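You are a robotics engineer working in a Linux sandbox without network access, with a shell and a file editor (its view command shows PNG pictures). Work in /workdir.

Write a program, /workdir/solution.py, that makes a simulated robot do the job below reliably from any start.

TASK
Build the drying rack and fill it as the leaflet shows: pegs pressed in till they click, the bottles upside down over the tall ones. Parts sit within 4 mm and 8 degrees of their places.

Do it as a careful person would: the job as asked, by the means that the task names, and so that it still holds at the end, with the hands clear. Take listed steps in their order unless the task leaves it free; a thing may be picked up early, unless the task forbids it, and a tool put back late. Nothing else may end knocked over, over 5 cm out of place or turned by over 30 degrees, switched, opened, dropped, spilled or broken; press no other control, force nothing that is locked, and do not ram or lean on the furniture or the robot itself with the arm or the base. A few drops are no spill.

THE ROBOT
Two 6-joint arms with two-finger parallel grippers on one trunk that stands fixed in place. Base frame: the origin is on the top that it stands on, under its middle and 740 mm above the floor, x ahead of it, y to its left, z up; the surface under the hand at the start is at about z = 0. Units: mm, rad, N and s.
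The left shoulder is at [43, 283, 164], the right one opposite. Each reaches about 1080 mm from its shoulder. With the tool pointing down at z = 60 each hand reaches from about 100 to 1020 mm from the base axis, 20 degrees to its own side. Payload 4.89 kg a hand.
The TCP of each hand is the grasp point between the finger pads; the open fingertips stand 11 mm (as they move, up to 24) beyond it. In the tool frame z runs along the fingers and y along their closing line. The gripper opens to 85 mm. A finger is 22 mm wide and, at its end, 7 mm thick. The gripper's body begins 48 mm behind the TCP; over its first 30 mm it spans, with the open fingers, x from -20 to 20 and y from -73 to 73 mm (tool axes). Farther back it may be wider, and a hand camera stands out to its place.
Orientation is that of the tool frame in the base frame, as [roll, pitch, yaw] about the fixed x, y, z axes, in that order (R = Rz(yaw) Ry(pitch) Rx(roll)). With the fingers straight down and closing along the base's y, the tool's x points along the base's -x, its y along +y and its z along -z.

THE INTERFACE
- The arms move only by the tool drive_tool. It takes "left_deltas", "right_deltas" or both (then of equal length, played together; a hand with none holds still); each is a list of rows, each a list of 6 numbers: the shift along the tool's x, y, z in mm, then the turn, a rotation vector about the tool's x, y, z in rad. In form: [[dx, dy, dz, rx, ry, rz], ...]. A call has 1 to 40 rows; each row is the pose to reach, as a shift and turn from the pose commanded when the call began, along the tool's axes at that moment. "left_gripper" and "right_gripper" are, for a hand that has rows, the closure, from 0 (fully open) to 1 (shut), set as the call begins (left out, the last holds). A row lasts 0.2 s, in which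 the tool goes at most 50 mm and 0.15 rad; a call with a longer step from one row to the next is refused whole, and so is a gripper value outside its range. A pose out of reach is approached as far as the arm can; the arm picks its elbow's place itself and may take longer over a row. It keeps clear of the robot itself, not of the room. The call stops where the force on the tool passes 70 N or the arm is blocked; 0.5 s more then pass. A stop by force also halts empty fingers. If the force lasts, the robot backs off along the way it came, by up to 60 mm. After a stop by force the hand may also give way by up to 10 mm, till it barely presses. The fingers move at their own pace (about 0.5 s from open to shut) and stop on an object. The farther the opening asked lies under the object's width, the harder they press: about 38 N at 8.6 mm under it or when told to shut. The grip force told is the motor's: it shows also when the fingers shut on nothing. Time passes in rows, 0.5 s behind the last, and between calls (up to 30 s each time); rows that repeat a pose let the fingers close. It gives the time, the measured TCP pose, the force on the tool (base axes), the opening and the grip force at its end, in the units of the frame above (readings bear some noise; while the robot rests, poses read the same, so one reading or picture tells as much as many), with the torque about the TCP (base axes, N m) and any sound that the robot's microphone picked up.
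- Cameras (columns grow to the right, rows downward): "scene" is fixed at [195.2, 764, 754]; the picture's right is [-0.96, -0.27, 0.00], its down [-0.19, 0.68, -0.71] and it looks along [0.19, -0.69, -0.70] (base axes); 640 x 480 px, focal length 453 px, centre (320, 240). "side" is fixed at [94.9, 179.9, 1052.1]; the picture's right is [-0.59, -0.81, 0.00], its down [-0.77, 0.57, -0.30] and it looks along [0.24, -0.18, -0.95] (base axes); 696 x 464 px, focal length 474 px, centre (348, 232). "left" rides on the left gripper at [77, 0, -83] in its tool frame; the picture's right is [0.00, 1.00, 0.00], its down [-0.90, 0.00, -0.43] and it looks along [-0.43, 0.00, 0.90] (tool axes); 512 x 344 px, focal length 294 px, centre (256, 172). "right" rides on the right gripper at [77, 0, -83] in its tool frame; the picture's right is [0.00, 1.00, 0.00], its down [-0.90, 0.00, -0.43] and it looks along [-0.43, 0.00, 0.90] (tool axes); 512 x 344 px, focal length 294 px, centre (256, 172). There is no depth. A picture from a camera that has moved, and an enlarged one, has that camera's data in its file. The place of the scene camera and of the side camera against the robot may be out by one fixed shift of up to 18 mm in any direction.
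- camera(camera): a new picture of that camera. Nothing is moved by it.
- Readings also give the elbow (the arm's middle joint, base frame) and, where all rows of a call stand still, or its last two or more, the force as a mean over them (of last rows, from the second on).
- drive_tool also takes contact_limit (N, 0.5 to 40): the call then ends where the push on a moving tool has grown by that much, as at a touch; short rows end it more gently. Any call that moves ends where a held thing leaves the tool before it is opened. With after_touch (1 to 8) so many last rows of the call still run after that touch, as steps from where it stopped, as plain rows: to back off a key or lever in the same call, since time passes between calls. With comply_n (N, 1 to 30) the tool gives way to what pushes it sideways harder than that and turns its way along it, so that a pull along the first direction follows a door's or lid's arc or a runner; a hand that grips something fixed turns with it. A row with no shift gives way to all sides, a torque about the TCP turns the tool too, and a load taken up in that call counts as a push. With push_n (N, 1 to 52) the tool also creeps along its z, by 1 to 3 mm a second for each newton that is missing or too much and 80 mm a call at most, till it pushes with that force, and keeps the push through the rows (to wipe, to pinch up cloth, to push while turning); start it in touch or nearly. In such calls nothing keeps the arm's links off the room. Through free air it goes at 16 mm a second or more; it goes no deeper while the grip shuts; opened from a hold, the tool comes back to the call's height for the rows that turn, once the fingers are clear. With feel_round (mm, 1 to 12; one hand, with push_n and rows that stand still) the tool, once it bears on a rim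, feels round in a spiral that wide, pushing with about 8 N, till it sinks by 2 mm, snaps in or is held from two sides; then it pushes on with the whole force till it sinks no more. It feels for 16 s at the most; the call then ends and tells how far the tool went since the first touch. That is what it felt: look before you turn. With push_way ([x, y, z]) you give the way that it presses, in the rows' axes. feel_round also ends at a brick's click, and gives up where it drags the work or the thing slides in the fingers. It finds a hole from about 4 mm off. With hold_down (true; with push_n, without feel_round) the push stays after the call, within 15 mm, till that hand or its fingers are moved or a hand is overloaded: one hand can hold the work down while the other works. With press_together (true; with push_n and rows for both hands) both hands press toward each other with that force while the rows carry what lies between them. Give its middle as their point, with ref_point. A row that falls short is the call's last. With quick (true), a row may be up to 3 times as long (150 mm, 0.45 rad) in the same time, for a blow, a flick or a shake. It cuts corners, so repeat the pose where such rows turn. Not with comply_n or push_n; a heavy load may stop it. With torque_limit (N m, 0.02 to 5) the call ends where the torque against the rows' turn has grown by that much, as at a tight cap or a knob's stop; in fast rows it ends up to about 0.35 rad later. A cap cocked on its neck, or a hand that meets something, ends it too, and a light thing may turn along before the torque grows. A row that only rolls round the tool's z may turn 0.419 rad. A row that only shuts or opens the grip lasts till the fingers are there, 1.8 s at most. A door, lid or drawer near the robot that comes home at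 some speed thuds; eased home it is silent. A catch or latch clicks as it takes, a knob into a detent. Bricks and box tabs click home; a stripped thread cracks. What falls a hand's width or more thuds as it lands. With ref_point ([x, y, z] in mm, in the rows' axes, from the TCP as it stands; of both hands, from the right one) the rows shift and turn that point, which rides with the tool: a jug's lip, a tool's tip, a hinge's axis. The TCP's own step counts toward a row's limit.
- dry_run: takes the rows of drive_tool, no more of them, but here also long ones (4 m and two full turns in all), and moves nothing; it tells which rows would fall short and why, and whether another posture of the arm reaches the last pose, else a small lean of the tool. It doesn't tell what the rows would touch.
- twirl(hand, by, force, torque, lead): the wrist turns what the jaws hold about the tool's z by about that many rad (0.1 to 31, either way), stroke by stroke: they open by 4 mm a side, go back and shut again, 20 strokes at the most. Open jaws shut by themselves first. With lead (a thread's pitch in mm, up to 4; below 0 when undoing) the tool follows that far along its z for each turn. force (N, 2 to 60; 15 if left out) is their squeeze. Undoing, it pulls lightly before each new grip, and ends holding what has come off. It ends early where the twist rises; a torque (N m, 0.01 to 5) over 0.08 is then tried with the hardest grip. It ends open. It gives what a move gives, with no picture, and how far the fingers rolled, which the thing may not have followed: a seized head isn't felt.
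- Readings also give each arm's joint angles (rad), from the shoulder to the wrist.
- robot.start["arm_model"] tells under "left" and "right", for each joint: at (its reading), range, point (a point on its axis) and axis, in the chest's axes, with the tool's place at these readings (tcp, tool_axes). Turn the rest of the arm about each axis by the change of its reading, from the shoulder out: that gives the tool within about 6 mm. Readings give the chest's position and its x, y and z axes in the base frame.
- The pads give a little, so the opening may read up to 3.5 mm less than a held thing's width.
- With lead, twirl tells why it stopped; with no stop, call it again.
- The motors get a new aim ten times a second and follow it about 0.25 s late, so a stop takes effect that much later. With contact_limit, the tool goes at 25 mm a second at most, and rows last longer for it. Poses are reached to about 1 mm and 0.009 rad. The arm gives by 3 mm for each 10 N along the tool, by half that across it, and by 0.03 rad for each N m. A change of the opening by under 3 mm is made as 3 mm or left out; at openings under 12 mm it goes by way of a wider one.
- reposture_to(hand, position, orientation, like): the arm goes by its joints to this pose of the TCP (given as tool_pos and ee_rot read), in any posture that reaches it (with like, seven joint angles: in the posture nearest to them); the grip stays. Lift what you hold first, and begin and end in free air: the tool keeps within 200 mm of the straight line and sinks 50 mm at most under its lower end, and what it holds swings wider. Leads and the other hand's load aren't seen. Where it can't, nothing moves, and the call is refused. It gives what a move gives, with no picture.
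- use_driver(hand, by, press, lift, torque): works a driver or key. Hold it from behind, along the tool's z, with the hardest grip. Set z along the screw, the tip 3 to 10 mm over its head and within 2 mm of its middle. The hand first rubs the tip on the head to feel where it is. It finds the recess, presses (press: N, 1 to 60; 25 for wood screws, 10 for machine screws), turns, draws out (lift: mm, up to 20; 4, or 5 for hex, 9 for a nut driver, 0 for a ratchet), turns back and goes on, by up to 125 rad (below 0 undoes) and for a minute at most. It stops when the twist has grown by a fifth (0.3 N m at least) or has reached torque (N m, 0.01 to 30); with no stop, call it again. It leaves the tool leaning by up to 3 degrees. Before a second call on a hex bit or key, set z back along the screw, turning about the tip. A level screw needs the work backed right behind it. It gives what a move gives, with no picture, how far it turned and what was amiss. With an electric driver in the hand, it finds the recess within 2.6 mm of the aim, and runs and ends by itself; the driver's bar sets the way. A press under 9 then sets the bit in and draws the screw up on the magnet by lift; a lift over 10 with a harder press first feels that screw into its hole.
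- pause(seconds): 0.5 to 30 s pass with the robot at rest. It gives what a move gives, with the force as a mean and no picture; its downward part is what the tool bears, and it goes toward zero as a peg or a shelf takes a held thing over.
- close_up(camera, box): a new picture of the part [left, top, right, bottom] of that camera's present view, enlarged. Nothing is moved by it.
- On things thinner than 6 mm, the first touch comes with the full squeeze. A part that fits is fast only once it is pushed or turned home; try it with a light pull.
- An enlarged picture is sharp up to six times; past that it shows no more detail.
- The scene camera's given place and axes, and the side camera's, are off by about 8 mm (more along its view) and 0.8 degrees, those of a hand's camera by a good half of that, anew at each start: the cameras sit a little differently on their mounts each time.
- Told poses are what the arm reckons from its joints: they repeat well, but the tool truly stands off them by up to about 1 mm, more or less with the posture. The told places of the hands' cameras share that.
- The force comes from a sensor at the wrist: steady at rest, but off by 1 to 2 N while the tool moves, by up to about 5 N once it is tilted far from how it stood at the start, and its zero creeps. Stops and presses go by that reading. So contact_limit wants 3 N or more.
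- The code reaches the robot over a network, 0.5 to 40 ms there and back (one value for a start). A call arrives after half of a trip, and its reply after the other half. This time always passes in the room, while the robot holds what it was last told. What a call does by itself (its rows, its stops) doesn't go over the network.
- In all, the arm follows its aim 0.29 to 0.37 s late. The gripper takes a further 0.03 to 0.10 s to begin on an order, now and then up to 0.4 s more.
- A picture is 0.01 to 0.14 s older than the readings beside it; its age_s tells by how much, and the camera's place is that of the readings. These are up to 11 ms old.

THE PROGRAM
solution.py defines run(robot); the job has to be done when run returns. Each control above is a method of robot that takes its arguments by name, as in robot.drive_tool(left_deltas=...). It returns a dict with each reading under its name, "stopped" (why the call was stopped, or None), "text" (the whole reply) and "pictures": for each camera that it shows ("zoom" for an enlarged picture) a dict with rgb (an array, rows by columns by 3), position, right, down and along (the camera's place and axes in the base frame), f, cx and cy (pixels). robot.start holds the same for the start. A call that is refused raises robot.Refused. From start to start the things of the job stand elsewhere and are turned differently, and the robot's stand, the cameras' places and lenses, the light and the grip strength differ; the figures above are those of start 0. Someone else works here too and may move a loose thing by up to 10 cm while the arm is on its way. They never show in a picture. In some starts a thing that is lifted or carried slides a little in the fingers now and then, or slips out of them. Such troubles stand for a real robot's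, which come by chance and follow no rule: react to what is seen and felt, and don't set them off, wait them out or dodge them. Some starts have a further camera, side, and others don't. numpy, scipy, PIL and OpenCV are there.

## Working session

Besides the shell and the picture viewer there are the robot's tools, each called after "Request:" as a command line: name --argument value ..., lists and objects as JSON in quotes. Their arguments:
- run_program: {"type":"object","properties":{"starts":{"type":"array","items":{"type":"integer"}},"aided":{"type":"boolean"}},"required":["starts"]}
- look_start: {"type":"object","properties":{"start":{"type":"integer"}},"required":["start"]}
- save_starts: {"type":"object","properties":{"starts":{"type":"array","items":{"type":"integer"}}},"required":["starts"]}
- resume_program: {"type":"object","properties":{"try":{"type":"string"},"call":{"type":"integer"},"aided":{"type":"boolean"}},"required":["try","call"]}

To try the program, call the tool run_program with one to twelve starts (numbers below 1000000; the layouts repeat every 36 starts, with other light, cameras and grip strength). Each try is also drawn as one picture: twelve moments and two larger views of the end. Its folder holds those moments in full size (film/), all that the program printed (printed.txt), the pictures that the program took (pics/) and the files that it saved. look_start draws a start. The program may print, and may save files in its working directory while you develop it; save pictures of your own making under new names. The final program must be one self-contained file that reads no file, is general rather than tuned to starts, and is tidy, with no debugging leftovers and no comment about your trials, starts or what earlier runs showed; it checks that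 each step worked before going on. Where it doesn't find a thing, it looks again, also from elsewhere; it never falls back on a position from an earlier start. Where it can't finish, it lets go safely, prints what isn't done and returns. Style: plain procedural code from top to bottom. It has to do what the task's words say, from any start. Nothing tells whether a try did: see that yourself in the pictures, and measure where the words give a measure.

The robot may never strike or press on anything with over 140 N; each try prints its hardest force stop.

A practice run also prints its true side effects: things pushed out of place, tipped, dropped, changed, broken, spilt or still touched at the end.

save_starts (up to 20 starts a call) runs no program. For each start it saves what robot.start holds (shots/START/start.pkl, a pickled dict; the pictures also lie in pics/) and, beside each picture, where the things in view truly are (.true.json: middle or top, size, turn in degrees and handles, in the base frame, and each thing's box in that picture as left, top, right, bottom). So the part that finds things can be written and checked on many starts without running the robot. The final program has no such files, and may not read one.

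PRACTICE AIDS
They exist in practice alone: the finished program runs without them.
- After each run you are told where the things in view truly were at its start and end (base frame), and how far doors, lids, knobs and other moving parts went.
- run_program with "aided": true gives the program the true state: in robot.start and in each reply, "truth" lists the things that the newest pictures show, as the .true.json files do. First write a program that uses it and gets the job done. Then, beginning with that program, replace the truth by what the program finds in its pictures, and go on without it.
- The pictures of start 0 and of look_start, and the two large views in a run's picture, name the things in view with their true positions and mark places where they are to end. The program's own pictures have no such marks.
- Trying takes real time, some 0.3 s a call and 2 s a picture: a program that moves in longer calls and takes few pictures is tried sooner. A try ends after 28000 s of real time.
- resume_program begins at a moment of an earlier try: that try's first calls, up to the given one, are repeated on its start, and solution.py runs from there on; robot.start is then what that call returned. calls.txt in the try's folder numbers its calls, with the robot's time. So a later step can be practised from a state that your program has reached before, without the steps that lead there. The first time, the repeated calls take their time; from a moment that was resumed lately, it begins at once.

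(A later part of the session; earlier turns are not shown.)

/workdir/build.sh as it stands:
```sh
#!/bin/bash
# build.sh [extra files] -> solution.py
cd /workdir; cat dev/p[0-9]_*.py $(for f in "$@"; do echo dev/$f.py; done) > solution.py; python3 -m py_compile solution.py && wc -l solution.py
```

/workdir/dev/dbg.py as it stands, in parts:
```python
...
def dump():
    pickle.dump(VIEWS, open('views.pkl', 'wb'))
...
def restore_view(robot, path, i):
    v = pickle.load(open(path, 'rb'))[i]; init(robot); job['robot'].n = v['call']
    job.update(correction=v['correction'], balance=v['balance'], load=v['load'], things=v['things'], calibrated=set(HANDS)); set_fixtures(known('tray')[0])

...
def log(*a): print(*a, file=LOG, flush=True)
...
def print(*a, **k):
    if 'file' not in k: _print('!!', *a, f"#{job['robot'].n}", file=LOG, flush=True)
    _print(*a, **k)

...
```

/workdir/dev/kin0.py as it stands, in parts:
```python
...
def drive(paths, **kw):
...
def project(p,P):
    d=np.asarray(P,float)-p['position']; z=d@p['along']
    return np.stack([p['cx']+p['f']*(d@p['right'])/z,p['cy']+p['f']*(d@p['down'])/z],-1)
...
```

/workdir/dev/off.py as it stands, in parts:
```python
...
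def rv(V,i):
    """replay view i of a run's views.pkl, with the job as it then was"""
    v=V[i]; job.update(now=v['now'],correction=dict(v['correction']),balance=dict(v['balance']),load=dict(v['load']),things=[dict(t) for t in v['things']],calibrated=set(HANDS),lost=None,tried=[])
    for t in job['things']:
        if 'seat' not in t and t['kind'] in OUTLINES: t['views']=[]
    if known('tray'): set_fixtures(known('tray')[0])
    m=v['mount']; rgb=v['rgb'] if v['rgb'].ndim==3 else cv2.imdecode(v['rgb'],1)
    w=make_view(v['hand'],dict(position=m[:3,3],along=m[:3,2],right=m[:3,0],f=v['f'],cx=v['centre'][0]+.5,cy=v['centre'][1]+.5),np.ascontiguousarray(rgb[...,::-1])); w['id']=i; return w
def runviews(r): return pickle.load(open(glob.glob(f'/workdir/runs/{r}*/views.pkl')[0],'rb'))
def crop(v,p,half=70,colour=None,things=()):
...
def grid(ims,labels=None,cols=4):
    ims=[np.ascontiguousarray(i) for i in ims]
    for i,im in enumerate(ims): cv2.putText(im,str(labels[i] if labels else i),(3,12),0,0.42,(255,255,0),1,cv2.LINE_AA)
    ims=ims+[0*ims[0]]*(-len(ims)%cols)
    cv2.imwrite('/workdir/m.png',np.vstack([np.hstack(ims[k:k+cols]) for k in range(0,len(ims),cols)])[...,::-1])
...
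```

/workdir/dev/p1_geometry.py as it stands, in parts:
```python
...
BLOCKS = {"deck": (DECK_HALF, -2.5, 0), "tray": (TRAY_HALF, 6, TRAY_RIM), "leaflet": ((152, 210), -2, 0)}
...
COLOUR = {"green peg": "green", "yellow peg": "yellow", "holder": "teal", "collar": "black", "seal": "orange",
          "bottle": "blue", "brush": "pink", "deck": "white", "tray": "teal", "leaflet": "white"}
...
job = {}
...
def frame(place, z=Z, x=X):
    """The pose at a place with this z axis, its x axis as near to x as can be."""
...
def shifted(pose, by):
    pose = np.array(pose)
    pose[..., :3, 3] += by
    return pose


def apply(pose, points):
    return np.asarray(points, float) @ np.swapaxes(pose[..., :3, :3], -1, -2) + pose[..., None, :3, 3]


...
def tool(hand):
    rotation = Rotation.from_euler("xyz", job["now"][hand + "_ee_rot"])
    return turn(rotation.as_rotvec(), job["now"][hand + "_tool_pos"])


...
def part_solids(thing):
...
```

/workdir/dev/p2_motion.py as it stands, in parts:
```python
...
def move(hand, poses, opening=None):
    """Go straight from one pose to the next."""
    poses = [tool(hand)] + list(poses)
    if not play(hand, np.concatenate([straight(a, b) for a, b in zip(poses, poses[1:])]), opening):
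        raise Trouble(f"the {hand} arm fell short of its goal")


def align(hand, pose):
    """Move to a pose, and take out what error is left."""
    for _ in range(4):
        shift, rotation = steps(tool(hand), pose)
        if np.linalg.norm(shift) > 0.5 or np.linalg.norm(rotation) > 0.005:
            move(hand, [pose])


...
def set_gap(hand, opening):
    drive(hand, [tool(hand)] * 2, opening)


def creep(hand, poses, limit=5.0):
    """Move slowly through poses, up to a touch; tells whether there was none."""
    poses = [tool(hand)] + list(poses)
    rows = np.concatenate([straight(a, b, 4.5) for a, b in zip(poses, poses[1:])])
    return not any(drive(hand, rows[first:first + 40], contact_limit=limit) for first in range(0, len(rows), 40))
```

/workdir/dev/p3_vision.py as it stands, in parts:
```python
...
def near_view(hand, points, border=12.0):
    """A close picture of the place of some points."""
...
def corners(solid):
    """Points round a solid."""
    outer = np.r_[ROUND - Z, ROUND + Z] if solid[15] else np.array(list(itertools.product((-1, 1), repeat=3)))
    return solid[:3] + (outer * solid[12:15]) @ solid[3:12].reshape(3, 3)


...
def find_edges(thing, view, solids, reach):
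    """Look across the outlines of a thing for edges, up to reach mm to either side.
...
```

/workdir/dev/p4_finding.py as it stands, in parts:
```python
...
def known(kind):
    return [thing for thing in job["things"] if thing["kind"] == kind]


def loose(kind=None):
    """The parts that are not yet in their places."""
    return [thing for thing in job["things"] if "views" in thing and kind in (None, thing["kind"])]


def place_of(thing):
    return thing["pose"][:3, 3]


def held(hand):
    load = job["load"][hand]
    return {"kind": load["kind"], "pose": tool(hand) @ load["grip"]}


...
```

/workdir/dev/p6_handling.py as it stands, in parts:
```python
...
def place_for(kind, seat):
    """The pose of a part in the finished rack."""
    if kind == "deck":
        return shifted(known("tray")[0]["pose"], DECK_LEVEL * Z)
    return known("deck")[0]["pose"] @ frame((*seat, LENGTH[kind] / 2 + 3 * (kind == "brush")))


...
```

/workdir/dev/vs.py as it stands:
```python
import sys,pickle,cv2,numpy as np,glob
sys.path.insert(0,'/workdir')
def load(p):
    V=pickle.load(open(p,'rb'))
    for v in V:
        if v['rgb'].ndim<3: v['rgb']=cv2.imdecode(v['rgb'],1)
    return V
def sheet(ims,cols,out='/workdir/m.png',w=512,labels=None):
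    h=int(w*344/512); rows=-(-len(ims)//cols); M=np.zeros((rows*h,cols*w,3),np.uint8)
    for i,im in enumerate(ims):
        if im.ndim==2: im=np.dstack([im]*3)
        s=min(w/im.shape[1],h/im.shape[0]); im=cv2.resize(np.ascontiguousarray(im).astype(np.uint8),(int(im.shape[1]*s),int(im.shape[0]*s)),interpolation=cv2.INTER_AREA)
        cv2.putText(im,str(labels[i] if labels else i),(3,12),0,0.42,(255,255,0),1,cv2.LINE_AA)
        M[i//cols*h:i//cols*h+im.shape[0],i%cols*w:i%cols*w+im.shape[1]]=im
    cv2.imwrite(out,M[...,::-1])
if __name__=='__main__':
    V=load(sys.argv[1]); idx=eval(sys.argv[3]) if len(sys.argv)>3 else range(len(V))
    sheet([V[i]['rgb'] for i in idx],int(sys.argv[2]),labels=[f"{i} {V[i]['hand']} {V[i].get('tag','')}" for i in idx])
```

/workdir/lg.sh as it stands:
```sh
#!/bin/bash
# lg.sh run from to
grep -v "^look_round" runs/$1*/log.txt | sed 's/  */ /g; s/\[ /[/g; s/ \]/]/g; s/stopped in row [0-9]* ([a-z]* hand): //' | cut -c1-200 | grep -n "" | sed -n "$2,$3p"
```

```bash
cd /workdir && ./lg.sh 029_start7 314 420 | grep -v "fit take\|scan v\|plan deck" | cut -c1-165 | head -48; cat > /tmp/a.py <<'E'
exec(open('/workdir/dev/off.py').read())
V=runviews('029_start7')
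for i in (60,73,75,85,92,95,97,99,104,106,114,116):
    tr=V[i]['truth']
    print(i,[(t['name'][:9],t['centre'],t.get('tilt')) for t in tr if 'brush' in t['name'] and 'neck' in t['name'] or 'deck' in t['name']])
E
python3 /tmp/a.py
```

```text
314:survey [] #552 t824
316: fit is_seated deck v[97] [269.94 -19.72 23.68] d[0.16 0.31 0.08] 0.1deg m0.53 s0.79 
317: seated deck (0, 0) True
318: fit is_seated deck v[98] [270.25 -18.75 23.75] d[0.47 1.28 0.14] 0.0deg m0.45 s0.73 
319: seated deck (0, 0) False
320:take ['deck', (0, 0)] #567 t835
329: close left True err [-0.71 -0.29 -0.84] gap 8.0 grip 32.2 F [0.6, -0.2, 0.3]
330:put ['left', (0, 0)] #593 t867
331: fit check_grip deck v[103] [269.68 -20.26 139.51] d[-0.44 0.05 -0.37] 1.7deg m0.70 s0.68 
332: fit find_in_hand deck v[103] [269.65 -20.26 139.52] d[-0.47 0.05 -0.36] 1.9deg m0.70 s0.68 
333: #605 left {'contact_limit': 5.0} pos [267.9 -19.3 64.7] F [0.7 -0.4 -1.6] gap 8.0 grip 31.7 | touch
334: #606 left {'push_n': 10, 'feel_round': 4} pos [264.9 -23.6 58.1] F [0.9 -0.2 -1.6] gap 8.0 grip 31.8 | the left tool went since the first touch: [-3.3, -4.1, -5
335: #607 left {'push_n': 3} pos [265.3 -24.1 58.] F [0.1 0.4 4.6] gap 8.0 grip 31.6 | 
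336: let go at [263.42 -24.41 23.63] tilt 5.9 lean 6 F [0.1, 0.4, 4.6]
337: fit is_seated deck v[104] [269.23 -20.8 23.6] d[-0.55 -0.77 -0.01] 0.0deg m0.21 s0.66 
338: seated deck (0, 0) False
339: fit is_seated deck v[105] [269.27 -21.23 23.62] d[-0.51 -1.2 0.01] 0.0deg m0.17 s0.81 
340: seated deck (0, 0) False
341:!! Trouble: the deck does not sit as it should. #619
342:survey [] #619 t907
345: fit is_seated deck v[108] [269.78 -21.12 23.62] d[0. -1.09 0.01] 0.0deg m0.18 s0.87 
346: seated deck (0, 0) False
347:take ['deck', (0, 0)] #634 t919
356: close left True err [0.05 0.17 -0.02] gap 8.0 grip 31.9 F [1.0, 1.2, 1.7]
357:put ['left', (0, 0)] #658 t946
358: fit check_grip deck v[113] [269.87 -20.31 139.31] d[0.14 -0.16 -0.17] 0.1deg m0.69 s0.66 
359: fit find_in_hand deck v[113] [269.88 -20.32 139.31] d[0.14 -0.17 -0.18] 0.1deg m0.69 s0.66 
360: #665 left {'contact_limit': 5.0} pos [268.1 -20.4 64.7] F [1. 0.3 -1.3] gap 8.0 grip 31.1 | touch
361: #666 left {'push_n': 10, 'feel_round': 4} pos [270.7 -22.8 56.2] F [0.5 -0.6 1.] gap 8.0 grip 32.2 | the left tool went since the first touch: [2.7, -2.5, -8.3]
362: #667 left {'push_n': 3} pos [270.7 -23. 56.2] F [0. 0.4 2.3] gap 8.0 grip 32.0 | 
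363: let go at [272.62 -23.33 22.82] tilt 0.3 lean 0 F [0.0, 0.4, 2.3]
364: fit is_seated deck v[114] [273.28 -22.8 23.65] d[3.51 -2.77 0.04] 0.0deg m0.84 s0.61 
365: seated deck (0, 0) False
366: fit is_seated deck v[115] [272.91 -22.75 23.64] d[3.14 -2.72 0.03] 0.1deg m0.85 s0.81 
367: seated deck (0, 0) False
368:!! Trouble: the deck does not sit as it should. #679
369:survey [] #679 t973
371: fit is_seated deck v[117] [272.94 -22.73 23.65] d[3.16 -2.7 0.04] 0.0deg m0.87 s0.75 
372: seated deck (0, 0) False
373:take ['deck', (0, 0)] #689 t980
382: close left True err [-0.01 -0.85 -0.46] gap 8.0 grip 31.8 F [0.2, 0.1, 0.1]
383:put ['left', (0, 0)] #715 t1008
384: fit check_grip deck v[122] [269.23 -19.1 138.71] d[-0.75 0.29 -0.53] 0.0deg m0.69 s0.66 
385: fit find_in_hand deck v[122] [269.2 -19.09 138.7] d[-0.78 0.3 -0.54] 0.0deg m0.68 s0.66 
386: #724 left {'contact_limit': 5.0} pos [268.2 -20.7 65.7] F [0.9 -0.4 -1.7] gap 8.0 grip 32.4 | touch
387: #725 left {'push_n': 10, 'feel_round': 4} pos [271.7 -20.3 57.2] F [0.6 0.3 -1.7] gap 8.0 grip 31.5 | the left tool went since the first touch: [3.3, 0.2, -8.3]
388: #726 left {'push_n': 3} pos [271.7 -20.5 57.1] F [0.1 0.4 3.1] gap 8.0 grip 31.5 | 
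389: let go at [273.57 -20.06 22.91] tilt 0.2 lean 0 F [0.1, 0.4, 3.1]
60 [('white peg', [270.0, -21.0, 36.0], 0), ('pink neck', [332.0, -355.0, 70.0], 0)]
73 [('white peg', [270.0, -19.0, 36.0], 0), ('pink neck', [332.0, -355.0, 70.0], 0)]
75 [('white peg', [277.0, -21.0, 36.0], 0), ('pink neck', [337.0, -356.0, 70.0], 0)]
85 [('white peg', [277.0, -21.0, 36.0], 0), ('pink neck', [337.0, -356.0, 70.0], 0)]
92 [('white peg', [271.0, -19.0, 40.0], 3), ('pink neck', [337.0, -356.0, 70.0], 0)]
95 [('white peg', [271.0, -19.0, 40.0], 3), ('pink neck', [337.0, -356.0, 70.0], 0)]
97 [('white peg', [271.0, -19.0, 40.0], 3), ('pink neck', [337.0, -356.0, 70.0], 0)]
99 [('white peg', [271.0, -19.0, 40.0], 3), ('pink neck', [337.0, -356.0, 70.0], 0)]
104 [('white peg', [265.0, -24.0, 37.0], 6), ('pink neck', [336.0, -356.0, 70.0], 0)]
106 [('white peg', [265.0, -24.0, 37.0], 6), ('pink neck', [336.0, -356.0, 70.0], 0)]
114 [('white peg', [273.0, -22.0, 36.0], 0), ('pink neck', [336.0, -356.0, 70.0], 0)]
116 [('white peg', [273.0, -22.0, 36.0], 0), ('pink neck', [336.0, -356.0, 70.0], 0)]
```

```bash
cd /workdir && ./lg.sh 029_start2 181 203 | cut -c1-330; grep "#400 " runs/029_start2/log.txt | cut -c100-600; cat > /tmp/a.py <<'E'
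exec(open('/workdir/dev/off.py').read())
V=runviews('029_start2')
ims=[];L=[]
import re
for i in (66,68,69,70,72,76):
    v=rv(V,i); p=np.array([180,388.5,7])
    im=v['rgb'].copy(); T=known('tray')[0]['pose']
    e=project(v,apply(T,[(-124,y,6) for y in range(300,400,6)]))[0]
    for x in e: cv2.circle(im,tuple(np.int32(x*8)),8,(255,0,0),-1,cv2.LINE_AA,3)
    q,s=project(v,[p]); q=q[0]; hh=45/s[0]
    M=np.float32([[260/(2*hh),0,-(q[0]-hh)*260/(2*hh)],[0,260/(2*hh),-(q[1]-hh)*260/(2*hh)]])
    ims.append(cv2.warpAffine(im,M,(260,260),flags=cv2.INTER_CUBIC)); L.append(i)
    print(i,[(t['name'][:9],t['centre'],t.get('tilt')) for t in V[i]['truth'] if 'neck' in t['name'] or 'deck' in t['name'] or 'yellow' in t['name'] or 'collar' in t['name']], T[:3,3])
grid(ims,L,3)
E
python3 /tmp/a.py
```

```text
181: plan yellow peg [176.81 388.69 6.5] z[-0.95 -0.32 -0.] m0.85: left hand over lean 35 pitch 125 grip [-2.46 0. 26.92] open 21.0
182: scan v64 left {'yellow peg': 2, 'holder': 1, 'collar': 3, 'seal': 2, 'bottle': 3, 'brush': 1}
183: fit take yellow peg v[65] [176.23 387.89 7.45] d[-0.68 -0.44 -0.56] 0.8deg m0.68 s1.00 
184: fit take yellow peg v[56, 63, 65] [176.94 388.24 8.09] d[0.03 -0.09 0.09] 0.4deg m0.84 s1.00 
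185: fit take yellow peg v[66] [175.79 388.08 7.43] d[-1.14 -0.16 -0.66] 0.8deg m0.70 s0.86 
186: fit take yellow peg v[56, 63, 65, 66] [176.91 388.27 8.15] d[-0.03 0.03 0.05] 0.3deg m0.80 s1.00 
187: #400 left {'contact_limit': 5.0} pos [193.6 393. 59.7] F [0.9 0.1 -2.4] gap 20.8 grip 0.0 | left hand out of reach, approached as far as the arm can: row 7 (row 7: the arm would meet the robot's body
188: close left False err [-12.62 0.26 -26.52] gap 20.8 grip 0.0 F [0.9, 0.1, -2.4]
189:!! Trouble: the yellow peg was missed by the fingers. #402
190:survey [] #402 t570
191: scan v67 left {'yellow peg': 2, 'holder': 1, 'collar': 3, 'seal': 2, 'bottle': 3, 'brush': 1}
192:take ['yellow peg', (-42, -27)] #407 t573
193: plan yellow peg [176.34 388.36 5.87] z[-0.95 -0.29 -0.13] m0.88: right hand over lean 28 pitch 125 grip [2.46 0. 27.92] open 21.0
194: scan v68 right {'yellow peg': 2, 'holder': 1, 'collar': 3, 'seal': 2, 'bottle': 3, 'brush': 1}
195: plan yellow peg [177.33 388.11 8.85] z[-0.95 -0.28 -0.1] m0.82: right hand over lean 16 pitch 102 grip [5.87 0. 22.44] open 21.0
196: scan v69 right {'yellow peg': 2, 'holder': 1, 'collar': 3, 'seal': 2, 'bottle': 3, 'brush': 1}
197: fit take yellow peg v[70] [176.87 388.33 8.34] d[-0.09 -0.08 -0.08] 1.0deg m0.93 s1.00 
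198: fit take yellow peg v[68, 70] [176.87 388.36 8.39] d[-0.09 -0.05 -0.03] 0.2deg m0.86 s1.00 
199: fit take yellow peg v[71] [177.11 388.5 7.96] d[0.24 0.14 -0.43] 1.6deg m0.94 s1.00 
200: fit take yellow peg v[68, 70, 71] [176.91 388.36 8.35] d[0.04 0. -0.04] 0.3deg m0.88 s1.00 
201: #428 right {'contact_limit': 5.0} pos [187.2 386.2 34.6] F [1. -2.2 1.9] gap 21.3 grip 0.0 | touch
202: close right False err [-0.03 1.66 -5.16] gap 21.3 grip 0.0 F [1.0, -2.2, 1.9]
203:!! Trouble: the yellow peg was missed by the fingers. #430
left hand out of reach, approached as far as the arm can: row 7 (row 7: the arm would meet the robot's body; short by 5.0 mm and 0.0 rad)
66 [('white peg', [321.0, 26.0, 36.0], 0), ('black col', [288.0, 335.0, 15.0], 0), ('black col', [285.0, 178.0, 15.0], 0), ('pink neck', [382.0, -307.0, 70.0], 0), ('short yel', [177.0, 388.0, 8.0], 95), ('short yel', [278.0, 52.0, 48.0], 0), ('short yel', [226.0, 417.0, 12.0], 91)] [320.71  29.87   0.01]
68 [('white peg', [321.0, 26.0, 36.0], 0), ('black col', [288.0, 335.0, 15.0], 0), ('black col', [285.0, 178.0, 15.0], 0), ('pink neck', [382.0, -307.0, 70.0], 0), ('short yel', [177.0, 388.0, 8.0], 95), ('short yel', [278.0, 52.0, 48.0], 0), ('short yel', [226.0, 417.0, 12.0], 91)] [320.71  29.87   0.01]
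69 [('white peg', [321.0, 26.0, 36.0], 0), ('black col', [288.0, 335.0, 15.0], 0), ('black col', [285.0, 178.0, 15.0], 0), ('pink neck', [382.0, -307.0, 70.0], 0), ('short yel', [177.0, 388.0, 8.0], 95), ('short yel', [278.0, 52.0, 48.0], 0), ('short yel', [226.0, 417.0, 12.0], 91)] [320.71  29.87   0.01]
70 [('white peg', [321.0, 26.0, 36.0], 0), ('black col', [288.0, 335.0, 15.0], 0), ('black col', [285.0, 178.0, 15.0], 0), ('pink neck', [382.0, -307.0, 70.0], 0), ('short yel', [177.0, 388.0, 8.0], 95), ('short yel', [278.0, 52.0, 48.0], 0), ('short yel', [226.0, 417.0, 12.0], 91)] [320.71  29.87   0.01]
72 [('white peg', [321.0, 26.0, 36.0], 0), ('black col', [288.0, 335.0, 15.0], 0), ('black col', [285.0, 178.0, 15.0], 0), ('pink neck', [382.0, -307.0, 70.0], 0), ('short yel', [177.0, 388.0, 8.0], 95), ('short yel', [278.0, 52.0, 48.0], 0), ('short yel', [226.0, 417.0, 12.0], 91)] [320.71  29.87   0.01]
76 [('white peg', [321.0, 26.0, 36.0], 0), ('black col', [288.0, 335.0, 15.0], 0), ('black col', [285.0, 178.0, 15.0], 0), ('pink neck', [382.0, -307.0, 70.0], 0), ('short yel', [177.0, 388.0, 8.0], 95), ('short yel', [278.0, 52.0, 48.0], 0), ('short yel', [226.0, 417.0, 12.0], 91)] [320.71  29.87   0.01]
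```

View /workdir/m.png

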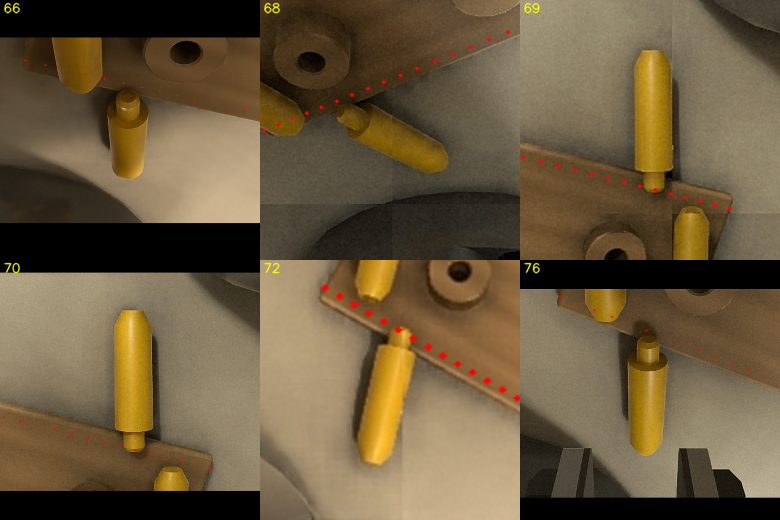

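```bash
cd /workdir && grep "#604 \|#606 " runs/029_start4/log.txt | cut -c100-700; cat > /tmp/a.py <<'E'
exec(open('/workdir/dev/off.py').read())
V=runviews('029_start4')
for i,v in enumerate(V):
    if 595<v['call']<645: print(i,v['call'],v['hand'],v['now']['right_joint angles'],v['now']['left_joint angles'])
BLOCKS['board']=((153.5,402.5),0,6); COLOUR['board']=None
for r in ('029_start2','029_start0','029_start19','029_start7'):
    V=runviews(r); S=collections.defaultdict(list)
    for i in range(20,36):
        if len(V[i]['rgb'])<0: continue
        v=rv(V,i)
        if v['rgb'].shape[1]<900: continue
        T=known('tray')[0]['pose']; b={'kind':'board','pose':T@frame((29.5,-2.5,0))}
        P,N,o,c,f,sh=find_edges(b,v,[],6)
        loc=apply(np.linalg.inv(T),P) if len(P) else []
        for p,n,oo,cc in zip(loc,N,o,c):
            nl=T[:3,:3].T@n
            if cc<0.4 or abs(nl[2])>0.6: continue
            if abs(nl[0])>abs(nl[1]): S['x%+d'%np.sign(nl[0]),int(p[1]//200)].append(p[0]+oo/nl[0])
            else: S['y%+d'%np.sign(nl[1]),0].append(p[1]+oo/nl[1])
    print(r,{k:(round(float(np.median(x)),1),round(float(np.subtract(*np.percentile(x,[75,25]))),1),len(x)) for k,x in sorted(S.items())})
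E
python3 /tmp/a.py
```

```text
1 | right hand out of reach, approached as far as the arm can: row 4 (row 4: the arm can't take that pose from this posture; short by 44.0 mm and 0.087 rad)
0 | right hand out of reach, approached as far as the arm can: row 1 (row 1: the arm is stretched; short by 45.0 mm and 0.087 rad)
98 597 left [-2.496, -0.347, 0.0, 1.852, 1.501, 1.571, 0.0] [0.325, -0.29, 0.0, 2.403, 1.892, 2.014, 0.555]
99 602 left [-2.496, -0.347, 0.0, 1.852, 1.501, 1.573, 0.0] [-0.059, -0.358, 0.0, 1.876, 1.225, 1.756, -0.552]
100 640 right [0.92, 1.063, 0.0, 0.503, 1.295, 1.157, 2.608] [-1.304, -0.349, 0.0, 1.848, 1.497, 1.566, 0.0]
029_start2 {('x+1', -2): (186.4, 0.8, 58), ('x+1', -1): (184.5, 1.1, 134), ('x+1', 0): (182.9, 2.3, 105), ('x+1', 1): (181.2, 3.4, 57), ('x-1', -2): (-121.3, 1.7, 196), ('x-1', -1): (-123.0, 1.8, 217), ('x-1', 0): (-124.4, 2.0, 177), ('x-1', 1): (-126.3, 1.0, 113), ('y+1', 0): (400.2, 1.8, 157), ('y-1', 0): (-400.2, 4.4, 163)}
029_start0 {('x+1', -2): (185.1, 1.4, 98), ('x+1', -1): (184.4, 1.5, 130), ('x+1', 0): (183.9, 1.1, 151), ('x+1', 1): (183.1, 1.1, 79), ('x-1', -2): (-123.4, 0.8, 155), ('x-1', -1): (-124.5, 1.4, 160), ('x-1', 0): (-124.9, 1.5, 170), ('x-1', 1): (-125.2, 1.4, 150), ('y+1', 0): (399.1, 0.6, 101), ('y-1', 0): (-399.7, 0.7, 147)}
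029_start19 {('x+1', -2): (182.8, 2.1, 58), ('x+1', -1): (182.3, 2.1, 83), ('x+1', 0): (183.3, 2.4, 104), ('x+1', 1): (184.7, 1.2, 96), ('x-1', -2): (-123.1, 2.9, 196), ('x-1', -1): (-125.0, 1.9, 281), ('x-1', 0): (-126.3, 2.2, 224), ('x-1', 1): (-123.9, 1.9, 91), ('y+1', 0): (399.0, 1.5, 148), ('y-1', 0): (-400.8, 2.5, 143)}
029_start7 {('x+1', -2): (186.3, 2.2, 103), ('x+1', -1): (184.8, 2.5, 125), ('x+1', 0): (184.9, 1.1, 95), ('x+1', 1): (184.2, 1.7, 77), ('x-1', -2): (-122.8, 1.9, 144), ('x-1', -1): (-124.0, 2.0, 232), ('x-1', 0): (-123.7, 1.8, 179), ('x-1', 1): (-123.9, 1.8, 101), ('y+1', 0): (399.0, 1.0, 176), ('y-1', 0): (-399.8, 1.8, 159)}
```

```bash
cd /workdir && cp -r dev /tmp/dev_bak7 && cat dev/e10.py | head -30; cat > dev/e12.py <<'E'
def run(robot):
    try:
        restore_view(robot, '/workdir/runs/029_start12/views.pkl', 114); job['robot'].loud = True
        h = 'right'; p = tool(h); seat = place_for('seal', (-42, -27)); g = job['load'][h]['grip']
        pose = shifted(p, seat[:3, 3] - (p @ g)[:3, 3])
        align(h, shifted(pose, 60 * Z))
        for z in (52, 46, 40, 34, 28, 22, 16, 12, 9, 6, 3, 1):
            creep(h, [shifted(pose, z * Z)])
            v = near_view(h, corners(part_solids(held(h))[0]), 20)
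            log(z, [t['centre'] for t in job['truth'] if 'seal' in t['name']])
        set_gap(h, 47.4); v = near_view(h, corners(part_solids(held(h))[0]), 20)
        log([t['centre'] for t in job['truth'] if 'seal' in t['name']])
        drive(h, [tool(h)] * 5, 25.4)
        for z in (10, 30, 50, 70, 90):
            move(h, [shifted(pose, z * Z)]); v = near_view(h, corners(part_solids(held(h))[0]), 20)
            log(z, [t['centre'] for t in job['truth'] if 'seal' in t['name']])
    finally:
        dump()
E
./build.sh dbg e12
```

```text
wrap('follow', after=lambda r, h, goal, *a: log('   follow', h, goal, r, posture(h)))
wrap('play', after=lambda r, h, poses, *a: log('   play', h, len(poses), r, steps(tool(h), poses[-1]), job['now']['text'][-600:] if not r else ''))
def run(robot):
    restore_view(robot, '/workdir/runs/021_start13/views.pkl', 73)
    for t in job['things']:
        if 'seat' not in t and t['kind'] in OUTLINES: t['views'] = []
    way = plan(loose('yellow peg')[0], place_for('yellow peg', (-42, -81)))
    log(way['joints'])
    for i in range(3):
        log(try_travel(way['hand'], way['joints'][-1], way['opening'], way['parked']))
2054 solution.py
```

Request:
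resume_program --try "029_start12" --call 699 --aided true

```text
start 12: the program ran to its end; ended at 1086 s after 41 calls; force stops 0; side effects: none; picture: runs/030_start12/film.png
truly, at the start (base frame, mm): white peg deck middle [410.0, 350.0, 24.0], turned -90.0 degrees; small blue bottle middle [470.0, 101.0, 62.0], turned 175.0 degrees; small blue bottle middle [437.0, -174.0, 62.0], turned -135.0 degrees; small blue bottle middle [468.0, -301.0, 62.0], turned 173.0 degrees; black collar middle [298.0, 346.0, 15.0], turned -96.0 degrees; orange seal middle [315.0, -100.0, 17.0], turned -90.0 degrees; black collar middle [275.0, 276.0, 15.0], turned 100.0 degrees; orange seal middle [315.0, -175.0, 17.0], turned -90.0 degrees; teal brush holder middle [255.0, -275.0, 37.0], turned -104.0 degrees; pink neck brush middle [382.0, -255.0, 70.0], turned -90.0 degrees; tall green peg middle [230.0, -90.0, 51.0], turned -90.0 degrees; tall green peg middle [230.0, -145.0, 51.0], turned -90.0 degrees; tall green peg middle [230.0, -200.0, 51.0], turned -90.0 degrees; short yellow peg middle [163.0, 388.0, 6.0], turned -3.0 degrees; short yellow peg middle [263.0, 464.0, 12.0], turned -51.0 degrees; short yellow peg middle [195.0, 353.0, 12.0], turned 130.0 degrees
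truly, at the end (base frame, mm): white peg deck middle [320.0, 75.0, 36.0], turned -88.0 degrees; small blue bottle middle [469.0, 98.0, 62.0], turned 175.0 degrees; small blue bottle middle [436.0, -178.0, 62.0], turned -134.0 degrees; small blue bottle middle [467.0, -305.0, 62.0], turned 173.0 degrees; black collar middle [278.0, 100.0, 32.0], turned -109.0 degrees; orange seal middle [278.0, 47.0, 26.0], turned -72.0 degrees; black collar middle [275.0, 154.0, 32.0], turned 100.0 degrees; orange seal middle [314.0, -179.0, 17.0], turned -90.0 degrees; teal brush holder middle [362.0, -10.0, 54.0], turned -87.0 degrees; pink neck brush middle [381.0, -259.0, 70.0], turned -90.0 degrees; tall green peg middle [357.0, 160.0, 67.0], turned -73.0 degrees; tall green peg middle [359.0, 102.0, 67.0], turned -73.0 degrees; tall green peg middle [360.0, 44.0, 67.0], turned -73.0 degrees; short yellow peg middle [278.0, -7.0, 49.0], turned 90.0 degrees; short yellow peg middle [278.0, 47.0, 48.0], turned 75.0 degrees; short yellow peg middle [277.0, 100.0, 48.0], turned -134.0 degrees
```

```bash
cd /workdir && ./lg.sh 030 1 60 | sed "s/{'contact_limit': 5.0}//; s/\[314.0, -179.0, 17.0\]//" | cut -c1-130; cat > /tmp/a.py <<'E'
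exec(open('/workdir/dev/off.py').read())
V=runviews('030')
grid([cv2.resize(cv2.imdecode(v['rgb'],1)[...,::-1],(192,129)) for v in V],None,5)
E
python3 /tmp/a.py
```

```text
1: #700 right {} pos [278. 47.7 107.4] F [-0.1 0. -0.7] gap 26.0 grip 2.6 | 
2: #701 right {} pos [279.4 47.1 107.3] F [-0.9 0.6 -0.6] gap 26.0 grip 3.0 | 
3: #702 right {} pos [278.4 46.7 107.4] F [-0.6 0.8 -0.3] gap 26.0 grip 2.3 | 
4: #703 right {} pos [278.2 47.8 108.4] F [-0.3 -0.2 -0.7] gap 26.0 grip 2.2 | 
5: #704 right  pos [278.7 46.8 99.] F [-1.1 0.8 1.5] gap 26.0 grip 2.2 | 
6:52 [[279.0, 46.0, 77.0], ]
7: #706 right  pos [278.1 47.6 93.4] F [-0.3 0.6 -0.5] gap 34.4 grip 23.7 | 
8:46 [[278.0, 47.0, 72.0], ]
9: #708 right  pos [278.5 47.7 88.3] F [-0.8 0. 0.] gap 38.8 grip 40.7 | 
10:40 [[278.0, 47.0, 67.0], ]
11: #710 right  pos [278.6 46.8 80.9] F [-0.5 -0.6 -0.2] gap 39.6 grip 40.5 | 
12:34 [[279.0, 46.0, 60.0], ]
13: #712 right  pos [278.3 47.6 75.8] F [-0.6 -0.3 0.1] gap 39.6 grip 40.6 | 
14:28 [[278.0, 47.0, 54.0], ]
15: #714 right  pos [278.6 47. 69.3] F [-0.3 0.2 0.4] gap 39.6 grip 40.5 | 
16:22 [[279.0, 46.0, 48.0], ]
17: #716 right  pos [278.6 46.8 64.1] F [-0.6 1.2 0.2] gap 39.6 grip 40.1 | 
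18:16 [[279.0, 46.0, 43.0], ]
19: #718 right  pos [278.5 47.6 59.7] F [-0.9 0. 0.5] gap 39.6 grip 40.6 | 
20:12 [[278.0, 47.0, 38.0], ]
21: #720 right  pos [278.3 47.7 56.7] F [-0.4 0.1 -0.4] gap 39.6 grip 40.8 | 
22:9 [[278.0, 47.0, 35.0], ]
23: #722 right  pos [278.8 47. 53.3] F [-1. -0.3 0.6] gap 39.6 grip 40.3 | 
24:6 [[279.0, 46.0, 32.0], ]
25: #724 right  pos [278.3 47.6 50.3] F [-0.5 0.4 -0.4] gap 39.6 grip 41.0 | 
26:3 [[278.0, 47.0, 29.0], ]
27: #726 right  pos [278.4 47.4 49.3] F [-0.1 0. 0.1] gap 39.6 grip 41.3 | 
28:1 [[278.0, 47.0, 28.0], ]
29: #728 right {'right_gripper': 0.44} pos [278.4 47.3 49.3] F [0. 0. 0.] gap 47.2 grip 0.0 | 
30:[[278.0, 47.0, 26.0], ]
31: #730 right {'right_gripper': 0.7} pos [278.7 47.8 52.8] F [-1.6 -1. 9.6] gap 25.2 grip 0.1 | 
32: #731 right {} pos [277.9 46.5 53.5] F [0.2 0.5 0.4] gap 25.2 grip 0.0 | 
33:10 [[278.0, 47.0, 26.0], ]
34: #733 right {} pos [278.5 47.6 77.8] F [-0.1 0. -0.2] gap 25.2 grip 0.0 | 
35:30 [[278.0, 47.0, 26.0], ]
36: #735 right {} pos [278.9 46.7 98.3] F [-1. -0.1 0.] gap 25.2 grip 0.0 | 
37:50 [[278.0, 47.0, 26.0], ]
38: #737 right {} pos [278.4 47.5 117.] F [-0.2 0.2 0.] gap 25.2 grip 0.1 | 
39:70 [[278.0, 47.0, 26.0], ]
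40: #739 right {} pos [278.5 47.5 137.9] F [-0.8 0.4 -0.6] gap 25.2 grip 0.0 | 
41:90 [[278.0, 47.0, 26.0], ]
```

View /workdir/m.png

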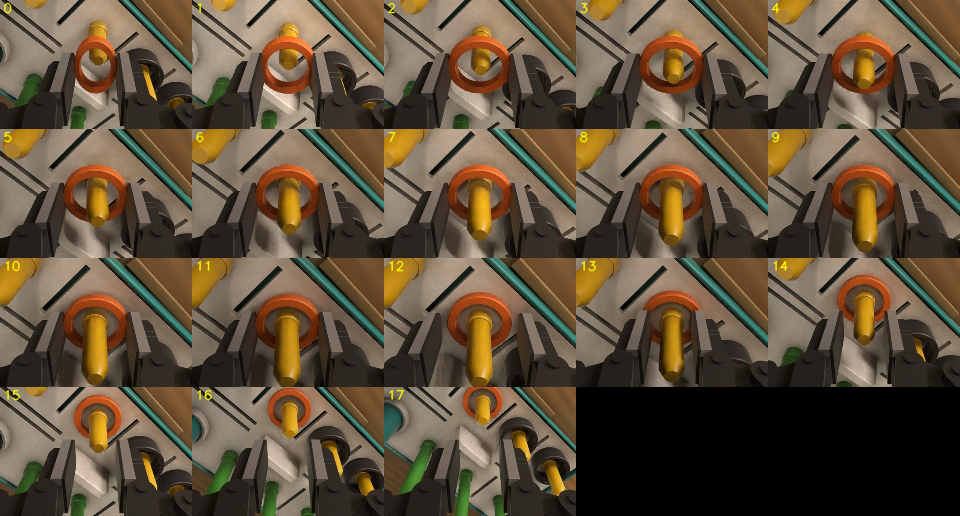

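```bash
cd /workdir; for s in 2 4 19 7 0; do ./lg.sh 029_start$s 1 2000 | grep -B6 "no longer where" | grep "plan\|no longer" | cut -c1-100 | sed "s/^/$s /"; done; cat dev/bench.py
```

```text
2 329: plan collar [286.2 178.08 15.] z[-0. 0. 1.] m0.85: left put lean 0 pitch 0 grip [0. 0. 13.47] o
2 331: plan collar [284.9 178.66 18.16] z[-0.01 -0.01 1.] m0.71: left put lean 1 pitch 0 grip [0. 0. 1
2 334:!! Trouble: the collar is no longer where it was. #675
2 338: plan collar [288.23 174.54 25.89] z[0.81 0.49 0.34] m0.53: left put lean 40 pitch 30 grip [1.5 
2 340:!! Trouble: the collar is no longer where it was. #685
2 344: plan collar [284.63 172.94 24.75] z[0.52 0.81 0.26] m0.51: left put lean 45 pitch 30 grip [4.5 
2 346:!! Trouble: the collar is no longer where it was. #695
2 373: plan collar [284.28 331.75 5.56] z[0.08 0.05 1.] m0.58: None
2 374: plan collar [288.04 333.04 14.99] z[-0. 0. 1.] m0.76: right put lean 0 pitch 0 grip [0. 0. 13.4
2 379:!! Trouble: the collar is no longer where it was. #754
4 289: plan collar [296.02 369.61 15.] z[0. 0. 1.] m0.53: left put lean 15 pitch 15 grip [-2.33 0. 16.
4 291:!! Trouble: the collar is no longer where it was. #597
19 110: plan green peg [231.61 -245.7 50.62] z[0.01 0.01 1.] m0.86: right put lean 1 pitch 0 grip [0. 0
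19 112:!! Trouble: the green peg is no longer where it was. #257
19 300: plan collar [184.07 272.02 20.4] z[-0.87 0.47 0.15] m0.55: left hand over lean 34 pitch 115 gri
19 302:!! Trouble: the collar is no longer where it was. #612
7 99: plan green peg [180.17 -299.1 52.11] z[-0.01 0. 1.] m0.81: left put lean 15 pitch 15 grip [-5.95
7 101:!! Trouble: the green peg is no longer where it was. #245
7 169: plan yellow peg [230.22 154.63 12.51] z[-0.9 -0.43 0.] m0.86: left hand over lean 0 pitch 90 gr
7 171:!! Trouble: the yellow peg is no longer where it was. #342
7 248: plan yellow peg [250.99 -59.12 30.12] z[0.8 -0.61 0.] m0.77: left hand over lean 0 pitch 90 gri
7 250:!! Trouble: the yellow peg is no longer where it was. #475
0 306: plan holder [138.16 -273.52 31.22] z[0. 0.01 1.] m0.63: left put lean 1 pitch 0 grip [0. 0. 5.4
0 309: plan holder [138. -277.67 28.96] z[0. -0.03 1.] m0.83: left put lean 2 pitch 0 grip [0. 0. 5.47
0 312:!! Trouble: the holder is no longer where it was. #625
exec(open('/workdir/dev/off.py').read())
NAMES={'bottle':'bottle','collar':'collar','seal':'seal','holder':'holder','neck brush':'brush','green peg':'green peg','yellow peg':'yellow peg'}
def tk(t): return next((k for n,k in NAMES.items() if n in t['name']),None)
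def bench(r,kinds,n=14,first=13,last=130,show=None):
    V=runviews(r); res=[]; 
    idx=[i for i in range(first,min(len(V),last)) if V[i]['truth'] and len(V[i]['rgb'])>0 and not any(V[i]['load'].values()) and cv2.imdecode(V[i]['rgb'],1).shape[1]>600]
    idx=[idx[int(k)] for k in np.unique(np.linspace(0,len(idx)-1,n).astype(int))]
    for i in idx:
        v=rv(V,i)
        if not known('deck') or 'seat' not in known('deck')[0]: continue
        job['things']=[t for t in job['things'] if 'views' not in t]; t0=time.time(); scan(v); dt=time.time()-t0
        T=[t for t in V[i]['truth'] if tk(t) and not any('seat' in s and s['kind']==tk(t) and np.linalg.norm(place_of(s)-t['centre'])<15 for s in job['things'])]
        used=set()
        for t in T:
            k=tk(t); c=np.array(t['centre']); L=[x for x in loose(k) if np.linalg.norm(place_of(x)-c)<30]
            x=min(L,key=lambda x:np.linalg.norm(place_of(x)-c)) if L else None
            if x is not None: used.add(id(x))
            ends=[c+s*(t['foot_top_z'][1]-c[2])*Z+d for s in(1,-1) for d in RADIUS[k]*ROUND[::6]]
            vis=np.mean([sees(v,e,4) for e in ends])>.85 and np.linalg.norm(camera(v)[:3,3]-c)<650
            if k in kinds and (vis or x is not None):
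                err=None if x is None else np.linalg.norm(place_of(x)-c); tilt=None if x is None else abs(min(angle(x['pose'][:3,2],Z),angle(x['pose'][:3,2],-Z))-min(t['tilt'],180-t['tilt']))
                st='miss' if x is None else 'ok' if err<7 and tilt<12 else 'bad'
                res.append((k,st,r,i,c,x and x['match'],err))
                if show is not None and st!='ok': show.append((crop(v,c,max(LENGTH[k],55),COLOUR[k],[x] if x else []),f"{r[9:]}/{i} {st} {x['match'] if x else 0:.2f}"))
        for x in loose():
            if id(x) not in used and x['kind'] in kinds and x['kind']!='yellow peg':
                res.append((x['kind'],'false',r,i,place_of(x),x['match'],None))
                if show is not None: show.append((crop(v,place_of(x),max(LENGTH[x['kind']],55),COLOUR[x['kind']],[x]),f"{r[9:]}/{i} false {x['match']:.2f}"))
        res.append(('time','t',r,i,None,dt,None))
    return res
if __name__=='__main__':
    kinds=list(OUTLINES) if sys.argv[1]=='all' else sys.argv[1].split(','); R=[]; show=[]
    for r in sys.argv[2:]: R+=bench(r,kinds,show=show)
    for k in kinds:
        c=collections.Counter(x[1] for x in R if x[0]==k); m=[x[5] for x in R if x[0]==k and x[1]=='ok']; e=[x[6] for x in R if x[0]==k and x[1]=='ok']
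        print(k,dict(c),'match p10/50',np.percentile(m,[10,50]) if m else '', 'err50/90',np.percentile(e,[50,90]) if m else '','false m',np.round([x[5] for x in R if x[0]==k and x[1] in('false','bad')],2)[:14])
    print('time',np.mean([x[5] for x in R if x[0]=='time']).round(1))
    if show: show=[show[int(k)] for k in np.unique(np.linspace(0,len(show)-1,20).astype(int))]; grid([s[0] for s in show],[s[1] for s in show])
```

```bash
cd /workdir && ./lg.sh 029_start2 329 381 | grep "collar" | grep -v "^.*take \[" | cut -c1-120 | sed "s/{.*'collar': \([0-9]\).*/collars \1/"; cat > /tmp/a.py <<'E'
exec(open('/workdir/dev/off.py').read())
V=runviews('029_start2')
ims=[];L=[]
for i,w in enumerate(V):
    if 660<w['call']<700 or 735<w['call']<756:
        v=rv(V,i); p=np.array([285,177,15.] if w['call']<700 else [288,333,15.])
        ims.append(crop(v,p,55,'black',[t for t in loose('collar') if np.linalg.norm(place_of(t)-p)<40])); L.append(f"{i}{v['hand'][0]}")
        last=[(place_of(t).round(0)) for t in loose('collar')]
print(last)
grid(ims,L,3)
E
python3 /tmp/a.py
```

```text
329: plan collar [286.2 178.08 15.] z[-0. 0. 1.] m0.85: left put lean 0 pitch 0 grip [0. 0. 13.47] open 47.4
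330: scan v113 left collars 3
331: plan collar [284.9 178.66 18.16] z[-0.01 -0.01 1.] m0.71: left put lean 1 pitch 0 grip [0. 0. 12.47] open 47.4
332: scan v114 left collars 3
333: fit take collar v[115] [285.94 176.98 13.52] d[1.04 -1.68 -4.64] 2.5deg m0.40 s1.00 
334:!! Trouble: the collar is no longer where it was. #675
336: scan v116 left collars 3
338: plan collar [288.23 174.54 25.89] z[0.81 0.49 0.34] m0.53: left put lean 40 pitch 30 grip [1.5 0. 21.07] open 47.4
339: scan v117 left collars 2
340:!! Trouble: the collar is no longer where it was. #685
342: scan v118 left collars 3
344: plan collar [284.63 172.94 24.75] z[0.52 0.81 0.26] m0.51: left put lean 45 pitch 30 grip [4.5 0. 18.26] open 47.4
345: scan v119 left collars 2
346:!! Trouble: the collar is no longer where it was. #695
348: scan v120 left collars 2
350: plan collar [286.33 175.89 15.] z[0. -0. 1.] m0.79: left put lean 0 pitch 0 grip [0. 0. 13.47] open 47.4
351: scan v121 left collars 2
352: plan collar [286.38 175.96 15.] z[0. -0. 1.] m0.79: left put lean 0 pitch 0 grip [0. 0. 13.47] open 47.4
353: scan v122 left collars 2
354: fit take collar v[123] [286.16 175.82 14.3] d[0.09 -0.16 -0.39] 2.0deg m0.60 s1.00 
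355: fit take collar v[120, 121, 123] [286.15 175.98 14.76] d[0.08 0.01 0.08] 0.8deg m0.76 s1.00 
356: fit take collar v[124] [285.95 175.96 15.] d[-0.2 -0.03 0.23] 1.8deg m0.74 s1.00 
357: fit take collar v[120, 121, 123, 124] [286.1 175.92 14.81] d[-0.05 -0.07 0.05] 0.7deg m0.75 s1.00 
360: fit check_grip collar v[125] [279.93 107.06 148.64] d[0.34 -0.31 -0.07] 1.3deg m0.88 s0.74 
367: fit is_seated collar v[127] [278.23 108.4 32.57] d[-0.66 0.83 0.] 0.0deg m0.74 s0.94 
368: seated collar (-42, 81) True
371: plan collar [288.31 333.25 15.] z[-0. -0. 1.] m0.78: right put lean 0 pitch 0 grip [0. 0. 13.47] open 47.4
372: scan v128 right collars 2
373: plan collar [284.28 331.75 5.56] z[0.08 0.05 1.] m0.58: None
374: plan collar [288.04 333.04 14.99] z[-0. 0. 1.] m0.76: right put lean 0 pitch 0 grip [0. 0. 13.47] open 47.4
375: scan v129 right collars 2
376: fit take collar v[130] [288.2 333.56 15.26] d[-0.06 0.11 0.3] 1.2deg m0.85 s0.71 
377: fit take collar v[128, 130] [288.3 333.53 14.96] d[0.04 0.08 0.01] 0.5deg m0.73 s0.88 
378: fit take collar v[131] [288.32 333.38 15.13] d[0.03 -0.15 0.16] 1.4deg m0.27 s0.72 
379:!! Trouble: the collar is no longer where it was. #754
381: scan v132 left collars 1
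[array([288., 334.,  15.]), array([284., 332.,   6.])]
```

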